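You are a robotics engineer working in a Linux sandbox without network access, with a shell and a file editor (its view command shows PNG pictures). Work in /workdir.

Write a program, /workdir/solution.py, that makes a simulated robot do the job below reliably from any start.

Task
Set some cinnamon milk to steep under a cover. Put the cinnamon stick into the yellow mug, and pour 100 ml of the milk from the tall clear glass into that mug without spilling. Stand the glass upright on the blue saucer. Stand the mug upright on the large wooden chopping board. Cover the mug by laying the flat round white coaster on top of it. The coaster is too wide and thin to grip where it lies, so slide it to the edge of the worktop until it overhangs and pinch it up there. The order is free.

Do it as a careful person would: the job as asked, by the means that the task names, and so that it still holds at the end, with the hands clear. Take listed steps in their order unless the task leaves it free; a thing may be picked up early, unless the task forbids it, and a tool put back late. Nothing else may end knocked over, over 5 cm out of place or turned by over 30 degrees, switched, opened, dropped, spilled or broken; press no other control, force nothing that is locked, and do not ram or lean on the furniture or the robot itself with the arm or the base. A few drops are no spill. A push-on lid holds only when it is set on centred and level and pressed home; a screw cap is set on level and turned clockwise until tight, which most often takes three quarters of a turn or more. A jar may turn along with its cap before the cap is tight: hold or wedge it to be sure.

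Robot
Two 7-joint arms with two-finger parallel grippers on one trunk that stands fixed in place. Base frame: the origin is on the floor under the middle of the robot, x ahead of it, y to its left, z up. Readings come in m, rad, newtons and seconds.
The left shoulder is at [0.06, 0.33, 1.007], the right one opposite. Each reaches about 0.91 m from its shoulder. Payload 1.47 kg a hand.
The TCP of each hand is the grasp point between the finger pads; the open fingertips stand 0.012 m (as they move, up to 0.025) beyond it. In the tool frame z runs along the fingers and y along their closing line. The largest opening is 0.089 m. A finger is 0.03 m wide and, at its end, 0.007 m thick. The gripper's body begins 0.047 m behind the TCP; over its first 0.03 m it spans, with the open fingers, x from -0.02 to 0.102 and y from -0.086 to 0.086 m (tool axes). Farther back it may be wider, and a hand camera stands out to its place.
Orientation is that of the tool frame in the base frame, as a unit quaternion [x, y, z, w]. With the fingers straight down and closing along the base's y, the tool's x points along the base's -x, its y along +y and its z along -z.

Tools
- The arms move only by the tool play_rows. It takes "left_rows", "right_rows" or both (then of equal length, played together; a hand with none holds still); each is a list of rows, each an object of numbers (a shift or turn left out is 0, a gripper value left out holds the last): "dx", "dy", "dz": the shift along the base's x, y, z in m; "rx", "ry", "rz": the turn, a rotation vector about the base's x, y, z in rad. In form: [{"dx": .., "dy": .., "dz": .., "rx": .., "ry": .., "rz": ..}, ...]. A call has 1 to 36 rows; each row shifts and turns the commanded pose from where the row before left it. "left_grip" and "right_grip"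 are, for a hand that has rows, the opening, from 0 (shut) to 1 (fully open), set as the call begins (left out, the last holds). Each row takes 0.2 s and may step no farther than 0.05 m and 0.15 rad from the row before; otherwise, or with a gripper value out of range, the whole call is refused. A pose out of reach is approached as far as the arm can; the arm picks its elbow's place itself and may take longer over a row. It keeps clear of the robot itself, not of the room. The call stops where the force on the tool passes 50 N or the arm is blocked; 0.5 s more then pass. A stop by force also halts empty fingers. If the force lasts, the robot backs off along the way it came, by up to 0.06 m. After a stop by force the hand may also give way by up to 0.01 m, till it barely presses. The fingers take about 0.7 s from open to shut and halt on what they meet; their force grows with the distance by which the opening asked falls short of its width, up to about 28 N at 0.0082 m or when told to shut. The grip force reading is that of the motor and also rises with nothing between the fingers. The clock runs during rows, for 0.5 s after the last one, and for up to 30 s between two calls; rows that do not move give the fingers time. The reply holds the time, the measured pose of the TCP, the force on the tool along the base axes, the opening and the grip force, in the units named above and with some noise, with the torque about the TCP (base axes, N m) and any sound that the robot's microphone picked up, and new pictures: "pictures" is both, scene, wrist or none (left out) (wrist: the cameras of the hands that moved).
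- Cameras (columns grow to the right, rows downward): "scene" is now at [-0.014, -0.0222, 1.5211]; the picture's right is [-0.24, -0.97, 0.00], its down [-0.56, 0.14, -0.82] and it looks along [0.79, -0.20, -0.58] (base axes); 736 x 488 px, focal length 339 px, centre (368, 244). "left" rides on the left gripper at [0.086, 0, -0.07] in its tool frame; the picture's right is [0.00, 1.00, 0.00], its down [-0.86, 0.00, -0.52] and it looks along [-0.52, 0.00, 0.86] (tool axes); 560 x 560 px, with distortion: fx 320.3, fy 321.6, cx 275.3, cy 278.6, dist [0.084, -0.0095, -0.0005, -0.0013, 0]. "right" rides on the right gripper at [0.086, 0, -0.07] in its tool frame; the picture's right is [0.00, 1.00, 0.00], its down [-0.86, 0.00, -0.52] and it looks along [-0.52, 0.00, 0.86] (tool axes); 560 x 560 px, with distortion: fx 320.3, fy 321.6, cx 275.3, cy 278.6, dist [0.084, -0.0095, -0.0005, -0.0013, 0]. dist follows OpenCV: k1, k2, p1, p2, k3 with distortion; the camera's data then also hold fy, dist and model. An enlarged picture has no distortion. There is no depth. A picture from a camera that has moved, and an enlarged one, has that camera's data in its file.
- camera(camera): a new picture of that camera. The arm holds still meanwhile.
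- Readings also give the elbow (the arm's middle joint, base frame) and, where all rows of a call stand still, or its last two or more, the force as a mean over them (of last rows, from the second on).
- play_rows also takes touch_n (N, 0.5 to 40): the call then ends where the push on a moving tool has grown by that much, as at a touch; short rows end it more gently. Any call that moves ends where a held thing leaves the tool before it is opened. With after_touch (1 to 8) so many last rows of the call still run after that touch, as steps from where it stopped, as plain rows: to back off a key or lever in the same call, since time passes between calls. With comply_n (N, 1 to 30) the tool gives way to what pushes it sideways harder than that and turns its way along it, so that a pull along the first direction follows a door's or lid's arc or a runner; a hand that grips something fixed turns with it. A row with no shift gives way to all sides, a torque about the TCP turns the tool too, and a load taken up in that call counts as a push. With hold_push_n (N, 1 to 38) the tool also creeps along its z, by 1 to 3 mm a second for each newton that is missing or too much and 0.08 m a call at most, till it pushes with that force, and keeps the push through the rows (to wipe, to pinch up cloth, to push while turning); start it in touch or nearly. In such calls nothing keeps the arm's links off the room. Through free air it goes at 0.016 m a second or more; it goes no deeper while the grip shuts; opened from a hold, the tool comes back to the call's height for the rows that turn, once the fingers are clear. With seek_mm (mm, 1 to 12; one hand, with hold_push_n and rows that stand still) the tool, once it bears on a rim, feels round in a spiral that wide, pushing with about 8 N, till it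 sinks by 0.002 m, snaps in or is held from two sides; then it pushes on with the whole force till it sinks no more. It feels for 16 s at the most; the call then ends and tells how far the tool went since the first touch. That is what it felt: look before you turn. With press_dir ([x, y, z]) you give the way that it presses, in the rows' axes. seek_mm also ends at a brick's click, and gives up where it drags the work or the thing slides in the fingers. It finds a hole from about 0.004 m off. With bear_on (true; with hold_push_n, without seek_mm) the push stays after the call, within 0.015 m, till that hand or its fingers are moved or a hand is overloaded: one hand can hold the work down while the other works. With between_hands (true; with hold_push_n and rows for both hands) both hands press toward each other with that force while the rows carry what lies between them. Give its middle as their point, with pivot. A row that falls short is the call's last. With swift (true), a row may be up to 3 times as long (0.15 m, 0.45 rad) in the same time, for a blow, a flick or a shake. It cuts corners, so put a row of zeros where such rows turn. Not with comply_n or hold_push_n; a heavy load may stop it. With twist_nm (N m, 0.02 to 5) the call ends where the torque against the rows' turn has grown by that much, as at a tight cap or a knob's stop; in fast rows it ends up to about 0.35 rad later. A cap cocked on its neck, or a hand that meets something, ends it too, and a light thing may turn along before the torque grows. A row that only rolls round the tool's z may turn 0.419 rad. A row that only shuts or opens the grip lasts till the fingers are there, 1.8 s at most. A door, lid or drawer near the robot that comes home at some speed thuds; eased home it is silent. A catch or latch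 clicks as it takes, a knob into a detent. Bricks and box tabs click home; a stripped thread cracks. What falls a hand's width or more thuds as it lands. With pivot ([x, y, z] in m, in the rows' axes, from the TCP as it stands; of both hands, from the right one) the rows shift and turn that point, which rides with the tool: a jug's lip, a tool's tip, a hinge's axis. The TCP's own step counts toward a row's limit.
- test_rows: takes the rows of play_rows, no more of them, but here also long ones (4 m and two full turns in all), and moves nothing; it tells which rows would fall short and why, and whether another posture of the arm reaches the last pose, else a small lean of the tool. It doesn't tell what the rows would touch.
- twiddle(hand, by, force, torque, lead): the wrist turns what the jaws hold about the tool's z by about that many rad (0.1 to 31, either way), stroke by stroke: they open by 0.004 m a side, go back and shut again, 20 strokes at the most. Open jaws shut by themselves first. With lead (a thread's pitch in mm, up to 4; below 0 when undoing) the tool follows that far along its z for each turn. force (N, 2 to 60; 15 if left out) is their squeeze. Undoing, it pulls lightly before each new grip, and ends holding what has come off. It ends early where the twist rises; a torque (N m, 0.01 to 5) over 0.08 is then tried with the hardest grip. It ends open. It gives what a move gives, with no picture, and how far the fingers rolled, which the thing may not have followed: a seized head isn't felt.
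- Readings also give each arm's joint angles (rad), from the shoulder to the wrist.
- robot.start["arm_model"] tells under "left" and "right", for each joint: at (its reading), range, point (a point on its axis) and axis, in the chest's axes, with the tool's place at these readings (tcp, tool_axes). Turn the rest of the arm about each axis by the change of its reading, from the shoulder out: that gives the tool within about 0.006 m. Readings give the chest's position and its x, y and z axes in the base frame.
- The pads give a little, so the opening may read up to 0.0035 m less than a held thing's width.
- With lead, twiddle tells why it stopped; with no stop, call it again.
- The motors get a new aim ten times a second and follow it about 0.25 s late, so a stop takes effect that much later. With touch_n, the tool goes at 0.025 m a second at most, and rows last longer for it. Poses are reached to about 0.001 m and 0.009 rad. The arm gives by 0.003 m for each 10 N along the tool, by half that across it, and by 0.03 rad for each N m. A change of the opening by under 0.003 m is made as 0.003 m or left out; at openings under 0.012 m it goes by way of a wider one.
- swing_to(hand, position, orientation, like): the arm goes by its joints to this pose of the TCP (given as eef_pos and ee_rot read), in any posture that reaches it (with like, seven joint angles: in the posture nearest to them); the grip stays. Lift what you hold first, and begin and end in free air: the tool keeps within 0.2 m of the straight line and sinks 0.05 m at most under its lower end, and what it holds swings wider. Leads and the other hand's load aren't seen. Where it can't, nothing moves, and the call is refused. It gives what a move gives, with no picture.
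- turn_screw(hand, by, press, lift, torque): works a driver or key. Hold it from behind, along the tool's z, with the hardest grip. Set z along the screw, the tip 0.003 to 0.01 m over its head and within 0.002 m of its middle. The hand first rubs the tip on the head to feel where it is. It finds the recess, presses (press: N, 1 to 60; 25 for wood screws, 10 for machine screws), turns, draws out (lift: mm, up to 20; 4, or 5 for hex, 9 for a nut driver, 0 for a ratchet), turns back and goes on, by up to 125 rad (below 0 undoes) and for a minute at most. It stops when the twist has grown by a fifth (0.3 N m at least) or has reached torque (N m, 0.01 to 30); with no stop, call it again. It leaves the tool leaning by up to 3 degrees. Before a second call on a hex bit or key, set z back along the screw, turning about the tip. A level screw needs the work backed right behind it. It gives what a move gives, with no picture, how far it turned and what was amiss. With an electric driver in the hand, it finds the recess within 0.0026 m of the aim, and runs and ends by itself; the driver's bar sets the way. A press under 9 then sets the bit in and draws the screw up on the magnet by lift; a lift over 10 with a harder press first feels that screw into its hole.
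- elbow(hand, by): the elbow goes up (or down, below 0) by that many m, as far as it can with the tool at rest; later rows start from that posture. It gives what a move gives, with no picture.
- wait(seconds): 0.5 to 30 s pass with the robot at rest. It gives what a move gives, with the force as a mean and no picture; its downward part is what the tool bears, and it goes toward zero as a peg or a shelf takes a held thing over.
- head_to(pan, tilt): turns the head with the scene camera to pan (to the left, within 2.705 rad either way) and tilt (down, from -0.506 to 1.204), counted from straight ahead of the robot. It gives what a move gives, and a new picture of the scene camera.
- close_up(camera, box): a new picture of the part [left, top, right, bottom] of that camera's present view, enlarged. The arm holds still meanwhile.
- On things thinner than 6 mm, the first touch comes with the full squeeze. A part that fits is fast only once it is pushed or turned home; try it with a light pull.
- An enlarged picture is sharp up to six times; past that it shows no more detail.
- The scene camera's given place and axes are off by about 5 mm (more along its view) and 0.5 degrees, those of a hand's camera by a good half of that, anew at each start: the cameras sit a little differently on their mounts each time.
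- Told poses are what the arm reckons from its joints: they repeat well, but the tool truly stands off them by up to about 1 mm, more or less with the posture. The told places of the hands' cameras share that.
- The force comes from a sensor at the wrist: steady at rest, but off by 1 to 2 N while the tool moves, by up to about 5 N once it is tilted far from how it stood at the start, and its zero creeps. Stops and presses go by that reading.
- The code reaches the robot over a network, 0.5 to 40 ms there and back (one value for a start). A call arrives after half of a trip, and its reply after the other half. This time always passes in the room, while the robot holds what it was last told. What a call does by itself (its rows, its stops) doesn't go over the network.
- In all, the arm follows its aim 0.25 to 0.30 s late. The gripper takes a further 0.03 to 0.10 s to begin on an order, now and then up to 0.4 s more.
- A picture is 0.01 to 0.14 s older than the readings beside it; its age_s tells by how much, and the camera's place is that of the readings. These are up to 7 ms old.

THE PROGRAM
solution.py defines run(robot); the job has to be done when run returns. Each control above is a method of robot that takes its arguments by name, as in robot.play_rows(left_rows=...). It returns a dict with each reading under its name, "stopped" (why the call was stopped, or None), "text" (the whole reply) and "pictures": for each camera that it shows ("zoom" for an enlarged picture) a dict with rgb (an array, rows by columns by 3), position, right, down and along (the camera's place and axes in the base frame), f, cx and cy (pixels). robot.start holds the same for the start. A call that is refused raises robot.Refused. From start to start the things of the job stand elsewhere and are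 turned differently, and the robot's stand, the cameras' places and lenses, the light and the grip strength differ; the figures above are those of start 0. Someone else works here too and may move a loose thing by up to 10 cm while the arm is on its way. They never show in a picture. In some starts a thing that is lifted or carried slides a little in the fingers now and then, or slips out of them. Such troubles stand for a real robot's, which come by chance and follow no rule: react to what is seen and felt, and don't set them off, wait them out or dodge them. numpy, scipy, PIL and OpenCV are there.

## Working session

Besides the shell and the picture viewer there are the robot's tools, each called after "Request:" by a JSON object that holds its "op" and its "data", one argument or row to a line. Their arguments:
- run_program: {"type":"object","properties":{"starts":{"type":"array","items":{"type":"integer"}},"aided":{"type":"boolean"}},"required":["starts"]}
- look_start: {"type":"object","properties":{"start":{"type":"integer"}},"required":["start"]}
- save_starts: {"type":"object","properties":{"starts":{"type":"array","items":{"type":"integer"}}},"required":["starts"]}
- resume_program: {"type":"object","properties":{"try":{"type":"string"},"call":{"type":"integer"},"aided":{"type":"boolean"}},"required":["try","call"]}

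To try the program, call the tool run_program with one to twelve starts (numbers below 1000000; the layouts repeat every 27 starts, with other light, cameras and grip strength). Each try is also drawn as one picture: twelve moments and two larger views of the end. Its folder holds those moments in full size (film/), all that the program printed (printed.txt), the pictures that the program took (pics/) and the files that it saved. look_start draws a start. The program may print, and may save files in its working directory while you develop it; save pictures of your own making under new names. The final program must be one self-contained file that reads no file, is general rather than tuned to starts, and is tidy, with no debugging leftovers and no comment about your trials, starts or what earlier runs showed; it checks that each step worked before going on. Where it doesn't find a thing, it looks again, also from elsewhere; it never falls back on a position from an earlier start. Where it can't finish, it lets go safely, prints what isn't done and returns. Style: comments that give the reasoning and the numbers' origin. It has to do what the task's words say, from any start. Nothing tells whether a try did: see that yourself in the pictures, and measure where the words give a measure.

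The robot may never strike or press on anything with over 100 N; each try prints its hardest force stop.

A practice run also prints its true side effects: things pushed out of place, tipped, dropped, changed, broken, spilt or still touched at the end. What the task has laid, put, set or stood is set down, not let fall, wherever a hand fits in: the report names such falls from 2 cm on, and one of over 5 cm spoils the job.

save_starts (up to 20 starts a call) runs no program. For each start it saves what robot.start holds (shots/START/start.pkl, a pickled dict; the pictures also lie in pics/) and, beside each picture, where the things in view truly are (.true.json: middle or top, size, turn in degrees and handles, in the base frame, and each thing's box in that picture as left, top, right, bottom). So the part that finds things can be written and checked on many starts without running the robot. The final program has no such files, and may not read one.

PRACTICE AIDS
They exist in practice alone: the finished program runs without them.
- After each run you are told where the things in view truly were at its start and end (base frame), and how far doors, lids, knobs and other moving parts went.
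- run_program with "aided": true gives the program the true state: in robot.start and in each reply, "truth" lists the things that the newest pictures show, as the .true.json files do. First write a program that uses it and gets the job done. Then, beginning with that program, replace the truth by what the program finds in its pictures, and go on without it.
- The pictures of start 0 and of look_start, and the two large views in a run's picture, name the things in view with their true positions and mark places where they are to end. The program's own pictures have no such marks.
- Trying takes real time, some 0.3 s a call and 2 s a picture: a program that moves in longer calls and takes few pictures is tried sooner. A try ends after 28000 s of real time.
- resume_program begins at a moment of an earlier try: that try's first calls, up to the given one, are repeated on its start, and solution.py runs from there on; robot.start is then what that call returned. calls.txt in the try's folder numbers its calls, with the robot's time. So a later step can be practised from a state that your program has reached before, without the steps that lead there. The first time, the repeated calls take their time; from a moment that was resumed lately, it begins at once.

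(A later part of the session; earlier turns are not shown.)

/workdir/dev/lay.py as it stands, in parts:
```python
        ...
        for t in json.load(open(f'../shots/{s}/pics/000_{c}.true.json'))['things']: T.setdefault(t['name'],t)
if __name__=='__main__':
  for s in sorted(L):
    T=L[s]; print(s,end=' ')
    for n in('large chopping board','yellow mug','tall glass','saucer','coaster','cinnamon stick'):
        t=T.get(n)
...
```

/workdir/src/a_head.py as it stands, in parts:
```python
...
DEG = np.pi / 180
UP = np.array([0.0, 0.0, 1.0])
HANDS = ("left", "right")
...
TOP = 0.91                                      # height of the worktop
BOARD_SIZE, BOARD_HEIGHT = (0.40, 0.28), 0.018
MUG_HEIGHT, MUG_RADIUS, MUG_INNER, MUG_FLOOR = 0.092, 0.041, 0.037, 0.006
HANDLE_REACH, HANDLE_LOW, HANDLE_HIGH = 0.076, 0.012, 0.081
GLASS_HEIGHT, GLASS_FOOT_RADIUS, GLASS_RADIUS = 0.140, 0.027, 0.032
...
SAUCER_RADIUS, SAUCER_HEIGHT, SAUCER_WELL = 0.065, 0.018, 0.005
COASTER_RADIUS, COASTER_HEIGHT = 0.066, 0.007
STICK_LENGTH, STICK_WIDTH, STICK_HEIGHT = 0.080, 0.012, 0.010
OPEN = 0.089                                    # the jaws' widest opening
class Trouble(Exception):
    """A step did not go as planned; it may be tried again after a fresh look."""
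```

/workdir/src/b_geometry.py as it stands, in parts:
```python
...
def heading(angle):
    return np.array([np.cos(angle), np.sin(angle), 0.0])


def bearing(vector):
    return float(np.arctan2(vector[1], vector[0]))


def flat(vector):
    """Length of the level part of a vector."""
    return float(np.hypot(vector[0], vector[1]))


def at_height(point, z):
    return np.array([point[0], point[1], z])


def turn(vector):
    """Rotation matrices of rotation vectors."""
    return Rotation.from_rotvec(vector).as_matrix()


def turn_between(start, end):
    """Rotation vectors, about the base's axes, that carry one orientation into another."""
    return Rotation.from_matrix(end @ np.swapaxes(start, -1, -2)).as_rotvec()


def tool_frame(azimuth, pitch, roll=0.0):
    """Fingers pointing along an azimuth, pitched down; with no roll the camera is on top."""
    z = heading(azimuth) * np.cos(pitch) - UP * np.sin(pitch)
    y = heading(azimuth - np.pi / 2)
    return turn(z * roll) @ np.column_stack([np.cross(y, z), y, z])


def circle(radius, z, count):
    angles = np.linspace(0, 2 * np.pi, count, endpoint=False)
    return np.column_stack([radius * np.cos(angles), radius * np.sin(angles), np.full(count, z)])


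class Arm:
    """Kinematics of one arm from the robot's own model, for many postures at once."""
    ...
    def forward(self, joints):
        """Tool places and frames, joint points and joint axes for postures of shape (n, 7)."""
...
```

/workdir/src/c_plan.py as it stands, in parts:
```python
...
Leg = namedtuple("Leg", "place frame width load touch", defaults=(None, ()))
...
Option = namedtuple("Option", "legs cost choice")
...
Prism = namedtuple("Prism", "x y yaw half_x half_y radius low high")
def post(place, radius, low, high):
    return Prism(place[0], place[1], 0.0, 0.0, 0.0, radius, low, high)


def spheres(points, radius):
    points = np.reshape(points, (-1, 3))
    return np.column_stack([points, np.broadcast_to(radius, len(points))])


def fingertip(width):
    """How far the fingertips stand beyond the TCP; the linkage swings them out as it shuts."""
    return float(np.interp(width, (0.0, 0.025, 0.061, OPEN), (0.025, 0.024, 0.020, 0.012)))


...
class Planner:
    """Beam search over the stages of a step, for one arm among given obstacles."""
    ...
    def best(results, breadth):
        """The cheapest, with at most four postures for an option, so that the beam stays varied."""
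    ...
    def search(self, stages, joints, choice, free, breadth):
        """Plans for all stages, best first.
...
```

```bash
cd /workdir/src && cat > d_moves.py <<'EOF'
# ---------------------------------------------------------------------------------------------
# The scene, and the ways in which each stage of the job can be done
# ---------------------------------------------------------------------------------------------

# "foot" is the middle of a thing's underside; "yaw" points along the stick or to the handle.
Thing = namedtuple("Thing", "foot yaw")

# A held thing's foot and axes in the tool frame, and its outline as spheres in its own axes.
Grip = namedtuple("Grip", "foot frame outline")

# Where a hand's swings begin and end: they may sink 0.05, and the glass is 0.14 tall.
HIGH = TOP + 0.25

# Side grips: height of the TCP, pitches of the fingers, and the width there. The mug is taken
# near its rim so that the palm clears it, the glass just over its weight's centre.
Vessel = namedtuple("Vessel", "height pitches width")
VESSELS = {"mug": Vessel(0.072, (45 * DEG, 32 * DEG, 58 * DEG), 2 * MUG_RADIUS),
           "glass": Vessel(0.075, (20 * DEG, 27 * DEG), 0.059)}
SHORT = 0.005           # the TCP stops short of a vessel's axis, so that the palm stays off its wall
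STAND_OFF = 0.085       # from here the open fingertips are 0.03 clear of the mug
CARRY = 0.04            # things are carried low, with their foot 0.02 over the board or saucer

STICK_OPENING = 0.036   # leaves 0.012 to either side of the stick
STICK_END = 0.014       # the stick is held this far from its end, so that the rest can hang down
FINGER_HALF = 0.015     # half the width of a finger

OVERHANG_DEPTH = 0.024  # the coaster's middle stays this far on the worktop: 0.042 overhangs
PINCH_OPENING = 0.04
PINCH_RADIUS = MUG_RADIUS + 0.005   # the lower fingertip has to stay outside the mug's rim

MOST_TILT = 88 * DEG    # the glass is all but empty there


def fan(middle, reach, step):
    """Angles to both sides of a middle one, each with a small cost for its distance from it."""
    count = int(round(reach / step))
    return [(middle + k * step, 0.15 * (k * step) ** 2) for k in range(-count, count + 1)]


def outline(name, yaw=0.0):
    """A thing's outline as spheres about its foot; yaw turns the mug's handle."""
    if name == "mug":
        handle = [heading(yaw) * (HANDLE_REACH - 0.012) + UP * z for z in (0.025, 0.047, 0.069)]
        return np.vstack([spheres(circle(MUG_RADIUS, 0, 10), 0), spheres(handle, 0.012),
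                          spheres(UP * MUG_HEIGHT / 2, MUG_RADIUS),
                          spheres(circle(MUG_RADIUS, MUG_HEIGHT, 10), 0)])
    if name == "glass":
        return np.vstack([spheres(circle(GLASS_FOOT_RADIUS, 0, 8), 0),
                          spheres(np.outer((0.03, 0.055, 0.08, 0.108), UP), (0.028, 0.029, 0.030, 0.031)),
                          spheres(circle(GLASS_RADIUS, GLASS_HEIGHT, 8), 0)])
    if name == "coaster":
        return spheres(circle(COASTER_RADIUS, 0, 14), 0)
    return spheres([(x, 0, STICK_HEIGHT / 2) for x in (-0.035, 0, 0.035)], STICK_HEIGHT / 2)


def grip_on(foot, axes, shape, place, frame):
    """The grip of a tool at (place, frame) on a thing at (foot, axes)."""
    return Grip((foot - place) @ frame, frame.T @ axes, shape)


def carrying(grip, foot, axes, width, touch=()):
    """The leg that brings a held thing to a foot and axes."""
    frame = axes @ grip.frame.T
    load = spheres(grip.outline[:, :3] @ grip.frame.T + grip.foot, grip.outline[:, 3])
    return Leg(foot - frame @ grip.foot, frame, width, load, touch)


class Scene:
    """What is known of the worktop and the things on it."""

    def __init__(self, facing, edge):
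        self.facing, self.edge = facing, edge       # the front edge: its inward bearing and distance
        self.inward, self.leftward = heading(facing), heading(facing + np.pi / 2)
        self.things = {}

    def depth(self, point):
        """How far a point lies behind the front edge."""
        return float(np.dot(point, self.inward)) - self.edge

    def slab(self, near, far, high):
        middle = self.inward * (self.edge + (near + far) / 2)
        return Prism(middle[0], middle[1], self.facing, (far - near) / 2, 2.0, 0.0, 0.0, high)

    def obstacles(self):
        # Whatever stands behind the job's things is kept clear of as one block, and so is the
        # far side of the aisle, which is 0.97 wide.
        behind = max([0.3] + [self.depth(thing.foot) for name, thing in self.things.items()
                              if name != "board"]) + 0.09
        found = {"worktop": self.slab(0.0, 2.0, TOP), "behind": self.slab(behind, 2.0, TOP + 0.12),
                 "aisle": self.slab(-2.0, -0.9, 2.5)}
        for name, (foot, yaw) in self.things.items():
            x, y, z = foot
            if name == "board":
                found[name] = Prism(x, y, yaw, BOARD_SIZE[0] / 2, BOARD_SIZE[1] / 2, 0, z, z + BOARD_HEIGHT)
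            elif name == "stick":
                found[name] = Prism(x, y, yaw, STICK_LENGTH / 2, STICK_WIDTH / 2, 0, z, z + STICK_HEIGHT)
            else:
                radius, height = {"mug": (MUG_RADIUS, MUG_HEIGHT), "glass": (GLASS_RADIUS, GLASS_HEIGHT),
                                  "saucer": (SAUCER_RADIUS, SAUCER_HEIGHT),
                                  "coaster": (COASTER_RADIUS, COASTER_HEIGHT)}[name]
                found[name] = post(foot, radius, z, z + height)
            if name == "mug":
                x, y, _ = foot + heading(yaw) * (HANDLE_REACH - 0.02)
                found["handle"] = Prism(x, y, yaw, 0.013, 0.0, 0.007, z + HANDLE_LOW, z + HANDLE_HIGH)
        return found


class Moves:
    """Stages for the planner. Each lists its options, given the hand and the choices so far."""

    def __init__(self, scene, arms):
        self.scene, self.arms = scene, arms

    def outward(self, hand, point):
        """The bearing from a shoulder to a point, along which the arm reaches best."""
        return bearing(point - self.arms[hand].shoulder)

    def routes(self, start, end):
        """Ways for a held thing's foot, as (three waypoints, cost): low, round the front, or over."""
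        low = max(TOP + CARRY, start[2] + 0.02, end[2] + 0.02)
        middle = (start + end) / 2
        return [([at_height(point, z) for point in (start, via, end)], cost) for via, z, cost in (
            (middle, low, 0.0), (middle - 0.13 * self.scene.inward, low, 0.25),
            (middle, TOP + GLASS_HEIGHT + 0.03, 1.2))]

    def carry(self, name, choice, waypoints, azimuth):
        """Legs that take the held thing, upright, through waypoints and round to an azimuth."""
        gone = (("all", name),) + ((("all", "handle"),) if name == "mug" else ())
        swept = (azimuth - choice["azimuth"] + np.pi) % (2 * np.pi) - np.pi
        return [carrying(choice["grip"], point, turn(UP * (choice["azimuth"] + share * swept)),
                         choice["width"], gone + ((("load", "worktop"), ("load", "board"), ("load", "saucer"))
                                                  if share == 0 else ()))
                for point, share in zip(waypoints, (0, 0.5, 1))]

    # ----- the mug and the glass -----

    def side_pose(self, name, choice):
        """The tool's pose when it grips a vessel."""
        place = (self.scene.things[name].foot + UP * VESSELS[name].height
                 - heading(choice["azimuth"]) * SHORT)
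        return place, tool_frame(choice["azimuth"], choice["pitch"])

    def reach_vessel(self, name, hand, choice):
        """From high up to a place before the vessel from which the hand's camera sees all of it."""
        options = []
        for azimuth, cost in fan(self.outward(hand, self.scene.things[name].foot), 75 * DEG, 15 * DEG):
            for rank, pitch in enumerate(VESSELS[name].pitches):
                settled = {"azimuth": azimuth, "pitch": pitch}
                place, frame = self.side_pose(name, settled)
                near = place - heading(azimuth) * STAND_OFF + UP * 0.04
                options.append(Option([Leg(at_height(near, HIGH), frame, OPEN), Leg(near, frame, OPEN)],
                                      cost + 0.2 * rank, settled))
        return options

    def take_vessel(self, name, hand, choice):
        """Level with the grip, then straight in, so that the pads slide along the round wall."""
        foot, yaw = self.scene.things[name]
        azimuth = choice["azimuth"]
        place, frame = self.side_pose(name, choice)
        grip = grip_on(foot, turn(UP * azimuth), outline(name, yaw - azimuth), place, frame)
        legs = [Leg(place - heading(azimuth) * STAND_OFF, frame, OPEN),
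                Leg(place, frame, OPEN, touch=(("all", name),))]
        return [Option(legs, 0.0, {"grip": grip, "foot": foot, "width": VESSELS[name].width,
                                   "handle": yaw - azimuth})]

    def put_vessel(self, name, spots, hand, choice):
        """Carry a vessel to one of the spots, given as (foot, cost), and stand it there."""
        options = []
        for spot, spot_cost in spots:
            for azimuth, cost in fan(self.outward(hand, spot), 60 * DEG, 20 * DEG):
                for waypoints, route_cost in self.routes(choice["foot"], spot):
                    legs = self.carry(name, choice, waypoints, azimuth)
                    legs.append(carrying(choice["grip"], spot, turn(UP * azimuth), choice["width"],
                                         legs[0].touch))
                    options.append(Option(legs, spot_cost + cost + route_cost,
                                          {"azimuth": azimuth, "foot": spot, "leg": legs[-1]}))
        return options

    def leave_vessel(self, name, hand, choice):
        """Straight back with open fingers, then up."""
        leg = choice["leg"]
        back = leg.place - heading(choice["azimuth"]) * STAND_OFF
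        gone = (("all", name), ("all", "handle")) if name == "mug" else (("all", name),)
        return [Option([Leg(back, leg.frame, OPEN, touch=gone),
                        Leg(at_height(back, HIGH), leg.frame, OPEN, touch=gone)], 0.0, {})]

    def board_spots(self):
        """Places on the board's near half, with the mug's wall at least 0.045 from its edges."""
        foot, yaw = self.scene.things["board"]
        spots = [foot + UP * BOARD_HEIGHT + heading(yaw) * along + heading(yaw + np.pi / 2) * across
                 for along in (-0.10, -0.06, 0.06, 0.10) for across in (-0.05, 0.0, 0.05)]
        # Everything else is brought to the mug, so it should be near the arm that reaches the
        # glass; with its fingers steeply down, as for the stick, an arm works well out to 0.65.
        glass = self.scene.things["glass"].foot
        shoulder = min((arm.shoulder for arm in self.arms.values()),
                       key=lambda point: flat(point - glass) + 2 * flat(point - foot))
        costs = [8 * max(0.0, flat(spot - shoulder) - 0.65) + 2 * flat(spot - foot) for spot in spots]
        return sorted(zip(spots, costs), key=lambda pair: pair[1])[:3]

    # ----- pouring -----

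    def tipped(self, choice, tilt):
        """The leg that holds the glass at a tilt, with its lip over the mug and its wall off the rim."""
        mug = self.scene.things["mug"].foot
        toward = heading(choice["azimuth"] + choice["slant"])
        slope = tilt + np.arctan2(GLASS_RADIUS - GLASS_FOOT_RADIUS, GLASS_HEIGHT)
        # The wall keeps 0.012 from the rim, more while the glass is still upright. The lip ends
        # 0.008 short of the mug's axis, since the stream leaves it with some speed.
        gap, lip = np.interp(tilt, (0, 30 * DEG), (0.025, 0.012)), -0.008
        rise = min(0.075, (gap + (lip + MUG_RADIUS) * np.cos(slope)) / np.sin(slope))
        if slope < np.pi / 4:
            lip = min(lip, (rise * np.sin(slope) - gap) / np.cos(slope) - MUG_RADIUS)
        axes = turn(np.cross(UP, toward) * tilt) @ turn(UP * choice["azimuth"])
        foot = (mug + toward * lip + UP * (MUG_HEIGHT + rise)
                - axes @ (heading(choice["slant"]) * GLASS_RADIUS + UP * GLASS_HEIGHT))
        return carrying(choice["grip"], foot, axes, choice["width"], (("all", "glass"), ("load", "mug")))

    def bring_glass(self, hand, choice):
        """Carry the glass to the mug's side.

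        It will be tipped slantwise: straight sideways the palm would bear on the mug's rim, and
        straight ahead the wrist would have to climb high over it.
        """
        options = []
        for azimuth, cost in fan(self.outward(hand, self.scene.things["mug"].foot), 60 * DEG, 20 * DEG):
            for slant, slant_cost in ((45, 0.0), (-45, 0.0), (28, 0.2), (-28, 0.2), (58, 0.2), (-58, 0.2)):
                settled = {**choice, "azimuth": azimuth, "slant": slant * DEG}
                stance = self.tipped(settled, 0.0)
                settled["foot"] = foot = stance.place + stance.frame @ choice["grip"].foot
                for waypoints, route_cost in self.routes(choice["foot"], foot - UP * 0.02):
                    legs = self.carry("glass", choice, waypoints, azimuth)
                    legs.append(stance._replace(touch=legs[-1].touch))
                    options.append(Option(legs, cost + slant_cost + route_cost, settled))
        return options

    def tip_glass(self, hand, choice):
        """All the way over and back."""
        tilts = (15 * DEG, 30 * DEG, 50 * DEG, 70 * DEG, MOST_TILT, 60 * DEG, 30 * DEG, 0.0)
        return [Option([self.tipped(choice, tilt) for tilt in tilts], 0.0, {})]

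    # ----- the stick -----

    def stick_pose(self, choice):
        """The tool's pose with the lowest corner of its pads on the worktop beside the stick."""
        frame = tool_frame(choice["azimuth"], choice["pitch"])
        corner = self.scene.things["stick"].foot - heading(choice["azimuth"]) * (STICK_LENGTH / 2 - STICK_END)
        return corner + frame @ (FINGER_HALF, 0, -fingertip(STICK_WIDTH)), frame

    def reach_stick(self, hand, choice):
        """The fingers slope along the stick, over one of its ends."""
        options = []
        for end in (0.0, np.pi):
            for pitch, cost in ((42, 0.0), (52, 0.15), (62, 0.6)):
                settled = {"azimuth": self.scene.things["stick"].yaw + end, "pitch": pitch * DEG}
                place, frame = self.stick_pose(settled)
                near = place + UP * 0.06 - heading(settled["azimuth"]) * 0.02
                options.append(Option([Leg(at_height(near, HIGH), frame, STICK_OPENING),
                                       Leg(near, frame, STICK_OPENING)], cost, settled))
        return options

    def take_stick(self, hand, choice):
        foot, yaw = self.scene.things["stick"]
        azimuth = yaw if np.cos(yaw - choice["azimuth"]) > 0 else yaw + np.pi
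        place, frame = self.stick_pose({**choice, "azimuth": azimuth})
        grip = grip_on(foot, turn(UP * azimuth), outline("stick"), place, frame)
        touch = (("all", "stick"), ("fingers", "worktop"), ("fingers", "board"), ("load", "worktop"),
                 ("load", "board"))
        lifted = at_height(foot, TOP + GLASS_HEIGHT + 0.05)
        legs = [Leg(place + UP * 0.025, frame, STICK_OPENING), Leg(place, frame, STICK_OPENING, touch=touch),
                carrying(grip, lifted, turn(UP * azimuth), STICK_WIDTH, touch)]
        return [Option(legs, 0.0, {"grip": grip, "azimuth": azimuth})]

    def stick_in_mug(self, choice):
        """Legs to over the mug and into it, with the hand rolled over so that the stick hangs down."""
        grip, pitch = choice["grip"], choice["drop pitch"]
        frame = tool_frame(choice["drop azimuth"], pitch, np.pi)
        axes = frame @ grip.frame
        held = grip.foot + grip.frame @ (STICK_END - STICK_LENGTH / 2, 0, 0)
        # The held end goes 0.02 past the mug's axis and the free end to 0.005 over its floor,
        # unless the fingers' lower edge would then come within 0.007 of the near rim.
        past, rim = 0.02, np.sqrt(MUG_INNER ** 2 - 0.021 ** 2)
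        clear = MUG_HEIGHT + (2 * FINGER_HALF + 0.007 - (past + rim) * np.sin(pitch)) / np.cos(pitch)
        height = max(MUG_FLOOR + 0.005 - axes[2, 0] * (STICK_LENGTH - STICK_END), clear)
        point = self.scene.things["mug"].foot + heading(choice["drop azimuth"]) * past + UP * height
        foot = point + frame @ (grip.foot - held)
        gone = (("all", "stick"),)
        return [carrying(grip, foot + UP * 0.11, axes, STICK_WIDTH, gone),
                carrying(grip, foot, axes, STICK_WIDTH, gone + (("fingers", "mug"), ("load", "mug"),
                                                                ("load", "board")))]

    def bring_stick(self, hand, choice):
        options = []
        for azimuth, cost in fan(self.outward(hand, self.scene.things["mug"].foot), 150 * DEG, 30 * DEG):
            for pitch, pitch_cost in ((72, 0.0), (62, 0.15), (52, 0.7)):
                if pitch * DEG + choice["pitch"] < 118 * DEG:   # further over, the stick is too flat to fit
                    settled = {**choice, "drop azimuth": azimuth, "drop pitch": pitch * DEG}
                    over = self.stick_in_mug(settled)[0]
                    options.append(Option([over._replace(place=over.place + UP * 0.03), over],
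                                          0.2 * cost + pitch_cost, settled))
        return options

    def put_stick(self, hand, choice):
        over, inside = self.stick_in_mug(choice)
        out = Leg(at_height(inside.place, HIGH), inside.frame, 0.02, touch=inside.touch)
        return [Option([over, inside, out], 0.0, {})]

    # ----- the coaster -----

    def reach_coaster(self, hand, choice):
        """Shut fingers over the coaster's middle."""
        foot, options = self.scene.things["coaster"].foot, []
        for azimuth, cost in fan(self.outward(hand, foot), 80 * DEG, 40 * DEG):
            for pitch, pitch_cost in ((90, 0.0), (70, 0.3), (50, 0.6)):
                frame = tool_frame(azimuth, pitch * DEG)
                near = foot + UP * 0.15 - heading(azimuth) * 0.09 * np.cos(pitch * DEG)
                options.append(Option([Leg(at_height(near, HIGH), frame, 0.0), Leg(near, frame, 0.0)],
                                      cost + pitch_cost, {"frame": frame}))
        return options

    def slide_coaster(self, ends, hand, choice):
        """Press on its middle and draw it to one of the ends, given as (foot, cost)."""
        foot, frame, options = self.scene.things["coaster"].foot, choice["frame"], []
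        lowest = frame @ (-FINGER_HALF if frame[2, 0] > 0.05 else 0.0, 0, fingertip(0.0))
        place = foot + UP * COASTER_HEIGHT - lowest
        grip = grip_on(foot, np.eye(3), outline("coaster"), place, frame)
        touch = (("all", "coaster"), ("fingers", "worktop"), ("load", "worktop"))
        for end, cost in ends:
            drawn = carrying(grip, end, np.eye(3), 0.0, touch)
            options.append(Option([Leg(place + UP * 0.015, frame, 0.0), Leg(place, frame, 0.0, touch=touch), drawn,
                                   Leg(drawn.place + UP * 0.13, frame, 0.0, touch=touch)], cost, {"foot": end}))
        return options

    def pinch_pose(self, choice):
        frame = tool_frame(choice["azimuth"], 0.0, choice["roll"])
        place = (self.scene.things["coaster"].foot + UP * COASTER_HEIGHT / 2
                 - frame[:, 2] * (PINCH_RADIUS + fingertip(COASTER_HEIGHT)))
        return place, frame

    def reach_overhang(self, hand, choice):
        """Level fingers, one over the other, before the overhang and high enough to look at it."""
        options = []
        for azimuth, cost in fan(self.scene.facing, 30 * DEG, 10 * DEG):
            for roll in (-np.pi / 2, np.pi / 2):
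                settled = {"azimuth": azimuth, "roll": roll}
                place, frame = self.pinch_pose(settled)
                near = place - frame[:, 2] * 0.04 + UP * 0.10
                options.append(Option([Leg(at_height(near, HIGH), frame, PINCH_OPENING),
                                       Leg(near, frame, PINCH_OPENING)], cost, settled))
        return options

    def pinch_coaster(self, hand, choice):
        foot = self.scene.things["coaster"].foot
        place, frame = self.pinch_pose(choice)
        axes = turn(UP * choice["azimuth"])
        grip = grip_on(foot, axes, outline("coaster"), place, frame)
        touch = (("all", "coaster"), ("load", "worktop"))
        # The hand goes up and a little back, to take the lower knuckle round the edge.
        lifted = foot - frame[:, 2] * 0.01 + UP * 0.09
        legs = [Leg(place - frame[:, 2] * 0.04, frame, PINCH_OPENING),
                Leg(place, frame, PINCH_OPENING, touch=touch), carrying(grip, lifted, axes, COASTER_HEIGHT, touch)]
        return [Option(legs, 0.0, {"grip": grip, "foot": lifted})]

    def bring_coaster(self, hand, choice):
        """Up beyond the mug's rim, and to just before it."""
        rim, options = self.scene.things["mug"].foot + UP * MUG_HEIGHT, []
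        for azimuth, cost in fan(self.outward(hand, rim), 75 * DEG, 15 * DEG):
            for rise, rise_cost in ((0.03, 0.0), (0.08, 0.3)):
                before = rim - heading(azimuth) * 0.05 + UP * rise
                start = at_height(choice["foot"], before[2])
                legs = self.carry("coaster", {**choice, "width": COASTER_HEIGHT},
                                  (start, (start + before) / 2, before), azimuth)
                options.append(Option(legs, cost + rise_cost, {"azimuth": azimuth}))
        return options

    def lay_coaster(self, hand, choice):
        """Down onto the rim, then straight back from under it, and up."""
        rim, axes = self.scene.things["mug"].foot + UP * MUG_HEIGHT, turn(UP * choice["azimuth"])
        touch = (("all", "coaster"), ("load", "mug"), ("fingers", "mug"), ("fingers", "handle"))
        over, laid = (carrying(choice["grip"], rim + UP * rise, axes, COASTER_HEIGHT, touch)
                      for rise in (0.025, 0.0))
        back = laid.place - laid.frame[:, 2] * 0.06
        # The lower finger passes close over the handle, so it had better not lie beneath.
        beneath = np.cos(self.scene.things["mug"].yaw - choice["azimuth"]) < -np.cos(40 * DEG)
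        return [] if beneath else [Option([over, laid, Leg(back, laid.frame, 0.025, touch=touch),
                                           Leg(at_height(back, HIGH), laid.frame, 0.025, touch=touch)], 0.0, {})]


def parked(arm, hand, scene):
    """A folded posture, 66 degrees to the side: out of the head's view, yet clear of the aisle."""
    side = 1 if hand == "left" else -1
    return np.array([arm.sense * (scene.facing + side * 66 * DEG), -0.3, 0.0, 1.8, 0.0, 1.45, 0.0])


def robot_obstacles(arms, hand, other_joints):
    """The robot's own stand, head and arm bases, and the other arm where it rests."""
    found = {"stand": Prism(0.0, 0.0, 0.0, 0.22, 0.45, 0.0, 0.0, 0.76),
             "neck": post((-0.05, 0.0), 0.06, 0.7, 1.6), "head": post((-0.02, 0.0), 0.11, 1.38, 1.65)}
    for name, arm in arms.items():
        found[name + " base"] = post(arm.shoulder, 0.075 if name == hand else 0.11, 0.7, 1.08)
        if name != hand:
            place, _, points, _ = arm.forward(other_joints[None])
            for label, point in (("elbow", points[0, 3]), ("wrist", points[0, 5]), ("hand", place[0])):
                found["other " + label] = post(point, 0.12, point[2] - 0.12, point[2] + 0.12)
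    return found


EOF
cat > ../dev/plantest.py <<'EOF'
import sys,time,pickle,numpy as np
from functools import partial as P
src=''.join(open('/workdir/src/'+f).read() for f in('a_head.py','b_geometry.py','c_plan.py','d_moves.py'))
exec(compile(src,'sol','exec'))
np.set_printoptions(precision=2,suppress=True,linewidth=170)
L=pickle.load(open('/workdir/dev/layouts.pkl','rb'))
def scene_of(T):
    b=T['large chopping board'];c=np.array(b.get('top',b.get('centre')));f=np.radians(b['yaw'])
    sc=Scene(f,c@heading(f)-0.25)
    for n,k in(('board','large chopping board'),('mug','yellow mug'),('glass','tall glass'),('saucer','saucer'),('coaster','coaster'),('stick','cinnamon stick')):
        t=T[k];c=at_height(t.get('top',t.get('centre')),TOP);y=np.radians(t['yaw'])
        if n=='mug':c-=0.0175*heading(y)
        sc.things[n]=Thing(c,y)
    return sc
def find(sc,arms,stages,breadth=30):
    out=[]
    for h in HANDS:
        o=HANDS[1-HANDS.index(h)]
        pl=Planner(h,arms[h],{**sc.obstacles(),**robot_obstacles(arms,h,parked(arms[o],o,sc))})
        out+=pl.search(stages,parked(arms[h],h,sc),{},True,breadth)[:1]
    return sorted(out,key=lambda p:p.cost)
def show(tag,r,t0):
    if not r: print('  ',tag,'NONE'); return None
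    p=r[0];print('  %-7s %s %.2f%s %.1fs'%(tag,p.hand[0],p.cost,' (%.1f)'%r[1].cost if len(r)>1 else '',time.time()-t0),{k:round(v/DEG) for k,v in p.choice.items() if isinstance(v,float) and k!='width'},p.first if V else '');return p
V=False
if __name__=='__main__':
  for s in map(int,sys.argv[1:]):
    st=pickle.load(open(f'/workdir/shots/{s}/start.pkl','rb'));arms={h:Arm(st,h) for h in HANDS}
    sc=scene_of(L[s]);m=Moves(sc,arms);print(s)
    t=time.time();p=show('mug',find(sc,arms,[P(m.reach_vessel,'mug'),P(m.take_vessel,'mug'),P(m.put_vessel,'mug',m.board_spots()),P(m.leave_vessel,'mug')]),t)
    if not p: continue
    sc.things['mug']=Thing(p.choice['foot'],p.choice['azimuth']+p.choice['handle'])
    t=time.time();show('stick',find(sc,arms,[m.reach_stick,m.take_stick,m.bring_stick,m.put_stick]),t);del sc.things['stick']
    spot=sc.things['saucer'].foot+UP*SAUCER_WELL
    t=time.time();show('glass',find(sc,arms,[P(m.reach_vessel,'glass'),P(m.take_vessel,'glass'),m.bring_glass,m.tip_glass,P(m.put_vessel,'glass',[(spot,0)]),P(m.leave_vessel,'glass')]),t)
    sc.things['glass']=Thing(spot,0)
    c=sc.things['coaster'].foot;end=c-sc.inward*(sc.depth(c)-OVERHANG_DEPTH)
    t=time.time();show('slide',find(sc,arms,[m.reach_coaster,P(m.slide_coaster,[(end,0)])]),t)
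    sc.things['coaster']=Thing(end,0)
    t=time.time();show('cover',find(sc,arms,[m.reach_overhang,m.pinch_coaster,m.bring_coaster,m.lay_coaster]),t)
EOF
cd ../dev; export OMP_NUM_THREADS=1; python plantest.py 0 1 5 6
```

```text
0
  mug     r 0.89 0.5s {'azimuth': 17, 'pitch': 45, 'handle': 41} 
  stick   r 1.48 0.2s {'azimuth': 39, 'pitch': 42, 'drop azimuth': -23, 'drop pitch': 72} 
  glass   r 1.70 4.2s {'azimuth': 4, 'pitch': 20, 'handle': 15, 'slant': -28} 
  slide   r 0.41 (0.7) 0.1s {} 
  cover   r 1.32 0.4s {'azimuth': -68, 'roll': -90} 
1
  mug     r 0.81 (1.1) 0.9s {'azimuth': 68, 'pitch': 45, 'handle': 19} 
  stick   l 2.63 (3.0) 0.3s {'azimuth': 24, 'pitch': 42, 'drop azimuth': -63, 'drop pitch': 52} 
  glass   l 2.22 1.8s {'azimuth': -14, 'pitch': 20, 'handle': 130, 'slant': -45} 
  slide   l 0.41 (1.0) 0.1s {} 
  cover   r 1.08 (1.4) 0.4s {'azimuth': -2, 'roll': -90} 
5
  mug     l 1.85 0.6s {'azimuth': -20, 'pitch': 45, 'handle': -17} 
   stick NONE
  glass   l 2.79 2.4s {'azimuth': -28, 'pitch': 20, 'handle': -96, 'slant': -45} 
  slide   l 0.69 (1.0) 0.1s {} 
  cover   l 0.88 (1.0) 0.5s {'azimuth': -5, 'roll': 90} 
6
  mug     r 0.89 0.7s {'azimuth': -89, 'pitch': 45, 'handle': 6} 
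  stick   r 2.36 0.2s {'azimuth': -69, 'pitch': 42, 'drop azimuth': 1, 'drop pitch': 72} 
  glass   r 1.53 4.2s {'azimuth': -27, 'pitch': 20, 'handle': -80, 'slant': -28} 
  slide   r 0.45 (0.9) 0.1s {} 
  cover   r 1.02 (1.2) 0.5s {'azimuth': -89, 'roll': -90} 
```

```bash
cd /workdir/dev; export OMP_NUM_THREADS=1; cat > plantest2.py <<'EOF'
from plantest import *
def f(r): return '  none ' if not r else '%s%5.2f '%(r[0].hand[0],r[0].cost)
print('   stick0  mug     stick   glass   slide   cover')
for s in map(int,sys.argv[1:]):
    st=pickle.load(open(f'/workdir/shots/{s}/start.pkl','rb'));arms={h:Arm(st,h) for h in HANDS}
    sc=scene_of(L[s]);m=Moves(sc,arms);o='%2d '%s
    o+=f(find(sc,arms,[m.reach_stick,m.take_stick,m.bring_stick,m.put_stick]))
    r=find(sc,arms,[P(m.reach_vessel,'mug'),P(m.take_vessel,'mug'),P(m.put_vessel,'mug',m.board_spots()),P(m.leave_vessel,'mug')]);o+=f(r)
    if not r: print(o);continue
    p=r[0]
    sc.things['mug']=Thing(p.choice['foot'],p.choice['azimuth']+p.choice['handle'])
    o+=f(find(sc,arms,[m.reach_stick,m.take_stick,m.bring_stick,m.put_stick]));del sc.things['stick']
    spot=sc.things['saucer'].foot+UP*SAUCER_WELL
    o+=f(find(sc,arms,[P(m.reach_vessel,'glass'),P(m.take_vessel,'glass'),m.bring_glass,m.tip_glass,P(m.put_vessel,'glass',[(spot,0)]),P(m.leave_vessel,'glass')]))
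    sc.things['glass']=Thing(spot,0)
    c=sc.things['coaster'].foot;end=c-sc.inward*(sc.depth(c)-OVERHANG_DEPTH)
    o+=f(find(sc,arms,[m.reach_coaster,P(m.slide_coaster,[(end,0)])]))
    sc.things['coaster']=Thing(end,0)
    o+=f(find(sc,arms,[m.reach_overhang,m.pinch_coaster,m.bring_coaster,m.lay_coaster]))
    print(o,flush=True)
EOF
python plantest2.py $(seq 0 13) > /tmp/a & python plantest2.py $(seq 14 26) > /tmp/b; wait; cat /tmp/a /tmp/b
```

```text
   stick0  mug     stick   glass   slide   cover
 0 r 1.77 r 0.89 r 1.48 r 1.70 r 0.41 r 1.32 
 1 l 2.69 r 0.81 l 2.63 l 2.22 l 0.41 r 1.08 
 2   none l 1.17   none l 1.45 r 0.71 r 0.98 
 3 l 1.90 l 0.85 l 1.61 l 1.44 l 0.73 r 1.18 
 4 l 2.03 l 1.06 l 1.55 l 1.43 l 0.44 r 0.91 
 5 l 2.23 l 1.85   none l 2.79 l 0.69 l 0.88 
 6 r 2.51 r 0.89 r 2.36 r 1.53 r 0.45 r 1.02 
 7 l 1.76 l 0.92 l 1.76 l 1.43 l 0.41 r 0.97 
 8 l 2.80 l 0.83 l 1.93 l 1.43 l 0.42 r 1.08 
 9   none l 0.93   none l 1.44 l 0.41 r 1.15 
10 l 1.85 l 1.81   none l 2.52 l 0.69 l 0.84 
11 l 1.73 l 0.92 l 1.51 l 1.51 l 0.72 r 1.13 
12 l 1.74 l 2.01   none l 2.47 l 0.68 l 0.84 
13 l 1.81 l 0.92 l 1.72 l 1.43 l 0.41 r 0.96 
   stick0  mug     stick   glass   slide   cover
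14 l 1.92 l 0.86 l 1.65 l 1.43 l 0.50 r 1.16 
15 l 1.52 l 0.79 l 1.46 l 1.46 l 0.38 r 1.14 
16 l 1.95 l 0.86 l 1.94 l 2.11 l 0.39 r 1.10 
17 l 1.77 l 1.82   none l 2.29 l 0.44 l 0.84 
18 r 2.70 r 1.41 r 2.68 r 1.43 r 0.41 r 3.12 
19   none l 1.67 l 2.92 l 1.46 l 0.41 r 1.18 
20 l 2.23 l 0.92 l 2.25 l 1.43 l 0.62 r 1.01 
21 r 1.76 r 0.76 r 1.47 r 1.45 r 0.42 r 3.47 
22 l 2.30 l 0.85 l 2.35 l 1.46 l 0.42 r 1.14 
23 r 2.35 r 0.76 r 2.34 r 1.42 r 0.37 r 4.49 
24 l 2.33 r 1.02 r 1.52 l 2.18 l 0.41 r 0.94 
25 l 1.75 l 0.97 l 1.75 l 1.42 l 0.41 r 1.13 
26 l 2.04 l 1.81   none l 2.17 l 0.68 l 0.83 
```

```bash
cd /workdir/src && python - <<'EOF'
s=open('d_moves.py').read()
a=s.index('    def stick_pose(self'); b=s.index('    def take_stick(')
s=s[:a]+'''    def stick_pose(self, choice):
        """The tool's pose with the lowest corner of its pads on the worktop beside the stick."""
        corner = self.scene.things["stick"].foot - heading(choice["azimuth"]) * (STICK_LENGTH / 2 - STICK_END)
        place = corner + tool_frame(choice["azimuth"], choice["pitch"]) @ (FINGER_HALF, 0, -fingertip(STICK_WIDTH))
        return place, tool_frame(choice["azimuth"], choice["pitch"], choice["roll"])

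    def reach_stick(self, hand, choice):
        """The fingers slope along the stick, over one of its ends."""
        options = []
        for end in (0.0, np.pi):
            for pitch, cost in ((42, 0.0), (52, 0.1), (62, 0.3), (75, 0.6)):
                for roll in (0.0, np.pi):
                    settled = {"azimuth": self.scene.things["stick"].yaw + end, "pitch": pitch * DEG, "roll": roll}
                    place, frame = self.stick_pose(settled)
                    near = place + UP * 0.06 - heading(settled["azimuth"]) * 0.02
                    options.append(Option([Leg(at_height(near, HIGH), frame, STICK_OPENING),
                                           Leg(near, frame, STICK_OPENING)], cost + 0.05 * roll, settled))
        return options

'''+s[b:]
s=s.replace('''frame = tool_frame(choice["drop azimuth"], pitch, np.pi)''','''frame = tool_frame(choice["drop azimuth"], pitch, choice["roll"] + np.pi)''')
s=s.replace('''((72, 0.0), (62, 0.15), (52, 0.7)):
                if pitch * DEG + choice["pitch"] < 118 * DEG:   # further over, the stick is too flat to fit''','''((72, 0.0), (62, 0.1), (52, 0.3), (40, 0.5), (30, 0.7)):
                # The stick has to hang within 28 degrees of upright to fit the mug's bore.
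                if 88 * DEG < pitch * DEG + choice["pitch"] < 118 * DEG:''')
open('d_moves.py','w').write(s)
EOF
cat > f_body.py <<'EOF'
# ---------------------------------------------------------------------------------------------
# Driving the robot
# ---------------------------------------------------------------------------------------------

# The most that a row of 0.2 s shifts and turns; the robot allows 0.05 m and 0.15 rad.
BRISK, CAREFUL = (0.04, 0.14), (0.022, 0.08)


class Body:
    """The robot's controls, with its newest readings kept."""

    def __init__(self, robot):
        self.robot, self.readings = robot, robot.start
        self.arms = {hand: Arm(robot.start, hand) for hand in HANDS}

    def call(self, control, **arguments):
        try:
            reply = getattr(self.robot, control)(**arguments)
        except self.robot.Refused as refusal:
            raise Trouble(f"{control} was refused: {refusal}") from refusal
        if "left_eef_pos" in reply:
            self.readings = reply
        return reply

    def pose(self, hand):
        return (np.array(self.readings[hand + "_eef_pos"]),
                Rotation.from_quat(self.readings[hand + "_ee_rot"]).as_matrix())

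    def joints(self, hand):
        return np.array(self.readings[hand + "_joint angles"])

    def width(self, hand):
        return self.readings[hand + "_gripper_width"]

    def play(self, hand, steps, **extras):
        """Play rows of (shift, turn), 36 to a call. Returns why they stopped, or None."""
        rows = [dict(zip(("dx", "dy", "dz", "rx", "ry", "rz"), map(float, step))) for step in steps]
        for first in range(0, len(rows), 36):
            reply = self.call("play_rows", **{hand + "_rows": rows[first:first + 36]}, **extras)
            if reply["stopped"]:
                return reply["stopped"]
        return None

    def steps_through(self, hand, legs, pace, eased):
        place, frame = self.pose(hand)
        steps = []
        for leg in legs:
            whole = np.r_[leg.place - place, turn_between(frame, leg.frame)]
            size = max(np.linalg.norm(whole[:3]) / pace[0], np.linalg.norm(whole[3:]) / pace[1])
            # An eased leg follows half a cosine, whose top speed is pi / 2 times its mean.
            marks = np.linspace(0, 1, int(size * (np.pi / 2 if eased else 1)) + 2)
            steps += list(np.outer(np.diff((1 - np.cos(np.pi * marks)) / 2 if eased else marks), whole))
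            place, frame = leg.place, leg.frame
        return steps

    def move(self, hand, legs, pace=BRISK, eased=True):
        """Go through the legs and make sure of having arrived."""
        # The arm trails its aim by 0.3 s, so a still row lets the last reading catch up.
        stopped = self.play(hand, self.steps_through(hand, legs, pace, eased) + [np.zeros(6)])
        place, frame = self.pose(hand)
        if stopped:
            raise Trouble(f"the {hand} arm was stopped: {stopped}")
        if (np.linalg.norm(place - legs[-1].place) > 0.006
                or np.linalg.norm(turn_between(frame, legs[-1].frame)) > 3 * DEG):
            raise Trouble(f"the {hand} arm fell short")

    def feel(self, hand, leg, force, step):
        """Creep toward a pose until something pushes back. Returns whether something did."""
        stopped = self.play(hand, self.steps_through(hand, [leg], (step, 0.03), False), touch_n=force)
        if stopped and "as much as was asked" not in stopped:
            raise Trouble(f"the {hand} arm was stopped: {stopped}")
        return bool(stopped)

    def shifted(self, hand, shift):
        place, frame = self.pose(hand)
        return Leg(place + shift, frame, self.width(hand))

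    def grip(self, hand, opening):
        """Set the jaws and return their width once they have come to rest."""
        self.play(hand, np.zeros((5, 6)), **{hand + "_grip": float(np.clip(opening / OPEN, 0, 1))})
        return self.width(hand)

    def swing(self, hand, joints):
        """Go to a posture, in pieces short enough that the robot keeps to the line that was checked."""
        start = self.joints(hand)
        pieces = int(np.abs(joints - start).max() / 1.4) + 1
        for posture in np.linspace(start, joints, pieces + 1)[1:]:
            place, frame, _, _ = self.arms[hand].forward(posture[None])
            reply = self.call("swing_to", hand=hand, position=place[0].tolist(), like=posture.tolist(),
                              orientation=Rotation.from_matrix(frame[0]).as_quat().tolist())
            if reply["stopped"]:
                raise Trouble(f"the {hand} arm was stopped: {reply['stopped']}")

    def picture(self, camera):
        return self.call("camera", camera=camera)["pictures"][camera]


EOF
cd ../dev; python plantest2.py 2 9 19 5 10 12 17 26
```

```text
   stick0  mug     stick   glass   slide   cover
 2   none l 1.17   none l 1.45 r 0.71 r 0.98 
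 9   none l 0.93   none l 1.44 l 0.41 r 1.15 
19   none l 1.67 l 2.52 l 1.46 l 0.41 r 1.18 
 5 l 1.40 l 1.85 l 1.55 l 2.79 l 0.69 l 0.88 
10 l 1.45 l 1.81 l 1.79 l 2.52 l 0.69 l 0.84 
12 l 1.34 l 2.01 l 1.51 l 2.47 l 0.68 l 0.84 
17 l 1.37 l 1.82 l 1.93 l 2.29 l 0.44 l 0.84 
26 l 1.63 l 1.81 l 2.33 l 2.17 l 0.68 l 0.83 
```

```bash
cd /workdir/src && python - <<'EOF'
s=open('d_moves.py').read()
s=s.replace('''    def routes(self, start, end):''','''    def overhead(self, hand, place, frame, width, **extras):
        """The leg to high over a place, drawn in to where the wrist is at most 0.58 from the shoulder."""
        wrist = at_height(place, HIGH) - 0.25 * frame[:, 2] - self.arms[hand].shoulder
        excess = max(0.0, flat(wrist) - np.sqrt(0.58 ** 2 - wrist[2] ** 2))
        return Leg(at_height(place, HIGH) - heading(bearing(wrist)) * min(excess, 0.2), frame, width, **extras)

    def routes(self, start, end):''')
s=s.replace('Leg(at_height(near, HIGH), frame, OPEN)','self.overhead(hand, near, frame, OPEN)')
s=s.replace('Leg(at_height(back, HIGH), leg.frame, OPEN, touch=gone)','self.overhead(hand, back, leg.frame, OPEN, touch=gone)')
s=s.replace('Leg(at_height(near, HIGH), frame, STICK_OPENING)','self.overhead(hand, near, frame, STICK_OPENING)')
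s=s.replace('Leg(at_height(near, HIGH), frame, 0.0)','self.overhead(hand, near, frame, 0.0)')
s=s.replace('Leg(at_height(near, HIGH), frame, PINCH_OPENING)','self.overhead(hand, near, frame, PINCH_OPENING)')
s=s.replace('Leg(at_height(back, HIGH), laid.frame, 0.025, touch=touch)','self.overhead(hand, back, laid.frame, 0.025, touch=touch)')
s=s.replace('''        out = Leg(at_height(inside.place, HIGH), inside.frame, 0.02, touch=inside.touch)
        return [Option([over, inside, out], 0.0, {})]''','''        out = Leg(inside.place + UP * 0.07, inside.frame, 0.02, touch=inside.touch)
        return [Option([over, inside, out, self.overhead(hand, out.place, out.frame, 0.02)], 0.0, {})]''')
s=s.replace('''        lifted = at_height(foot, TOP + GLASS_HEIGHT + 0.05)
''','''        lifted = foot + UP * 0.04
''')
s=s.replace('''        return [Option(legs, 0.0, {"grip": grip, "azimuth": azimuth})]''','''        raised = self.overhead(hand, place, frame, STICK_WIDTH, load=legs[-1].load, touch=touch)
        return [Option(legs + [raised], 0.0, {"grip": grip, "azimuth": azimuth})]''')
s=s.replace('(62, 0.3), (75, 0.6)):','(62, 0.3), (75, 0.6), (87, 0.8)):')
s=s.replace('''                    options.append(Option([over._replace(place=over.place + UP * 0.03), over],
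                                          0.2 * cost + pitch_cost, settled))''','''                    turned = self.overhead(hand, over.place, over.frame, STICK_WIDTH, load=over.load, touch=over.touch)
                    options.append(Option([turned, over], 0.2 * cost + pitch_cost, settled))''')
s=s.replace("Leg(drawn.place + UP * 0.13, frame, 0.0, touch=touch)]","Leg(drawn.place + UP * 0.03, frame, 0.0, touch=touch),\n                                   self.overhead(hand, drawn.place, frame, 0.0)]")
open('d_moves.py','w').write(s)
EOF
cd ../dev; python plantest2.py $(seq 0 13) > /tmp/a & python plantest2.py $(seq 14 26) > /tmp/b; wait; paste /tmp/a /tmp/b
```

```text
   stick0  mug     stick   glass   slide   cover	   stick0  mug     stick   glass   slide   cover
 0 r 1.21 r 0.90 r 1.20 r 1.72 r 0.34 r 1.32 	14 l 1.28 l 0.86 l 1.38 l 1.43 l 0.35 r 1.16 
 1 l 1.59 r 0.81 r 1.21 l 2.22 l 0.34 r 1.08 	15 l 1.18 l 0.79 l 1.19 l 2.12 l 0.33 r 1.13 
 2 l 1.41 l 1.17 l 1.41 l 1.45 l 0.36 r 0.98 	16 l 1.30 l 0.86 l 1.30 l 2.11 l 0.33 r 1.10 
 3 l 1.25 l 0.85 l 1.24 l 1.44 l 0.35 r 1.18 	17 l 1.16 l 1.87 l 1.42 l 2.29 l 0.37 l 0.88 
 4 l 1.17 l 1.07 l 1.14 l 1.43 l 0.35 r 0.91 	18 r 1.97 r 1.41 r 1.98 r 1.43 r 0.33 r 3.12 
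 5 l 1.17 l 1.85 l 1.37 l 2.79 l 0.38 l 0.85 	19   none l 1.08   none l 1.46 l 0.33 r 1.26 
 6 r 2.08 r 0.89 r 1.89 r 1.52 r 0.37 r 1.02 	20 l 1.50 l 0.92 r 1.21 l 1.43 l 0.35 r 1.01 
 7 l 1.13 l 0.92 l 1.24 l 1.43 l 0.34 r 0.97 	21 r 1.17 r 0.77 r 1.26 r 1.45 r 0.34 r 3.47 
 8 l 1.82 l 0.84 l 1.30 l 1.43 l 0.34 r 1.08 	22 l 1.45 l 0.85 l 1.44 l 1.46 l 0.34 r 1.14 
 9 l 2.36 l 0.93 l 2.36 l 1.44 l 0.34 r 1.15 	23 r 1.46 r 0.77 r 1.45 r 1.42 r 0.32 r 4.49 
10 l 1.18 l 1.87 l 1.34 l 2.52 l 0.38 l 0.88 	24 r 1.49 r 1.03 r 1.24 l 2.18 l 0.34 r 0.94 
11 l 1.13 l 0.92 l 1.14 l 1.51 l 0.35 r 1.13 	25 l 1.15 l 0.98 l 1.14 l 1.42 l 0.33 r 1.13 
12 l 1.13 l 2.06 l 1.33 l 2.47 l 0.39 l 0.88 	26 l 1.33 l 1.81 l 1.48 l 2.17 l 0.38 l 0.83 
13 l 1.21 l 0.92 l 1.14 l 1.43 l 0.34 r 0.96 	
```

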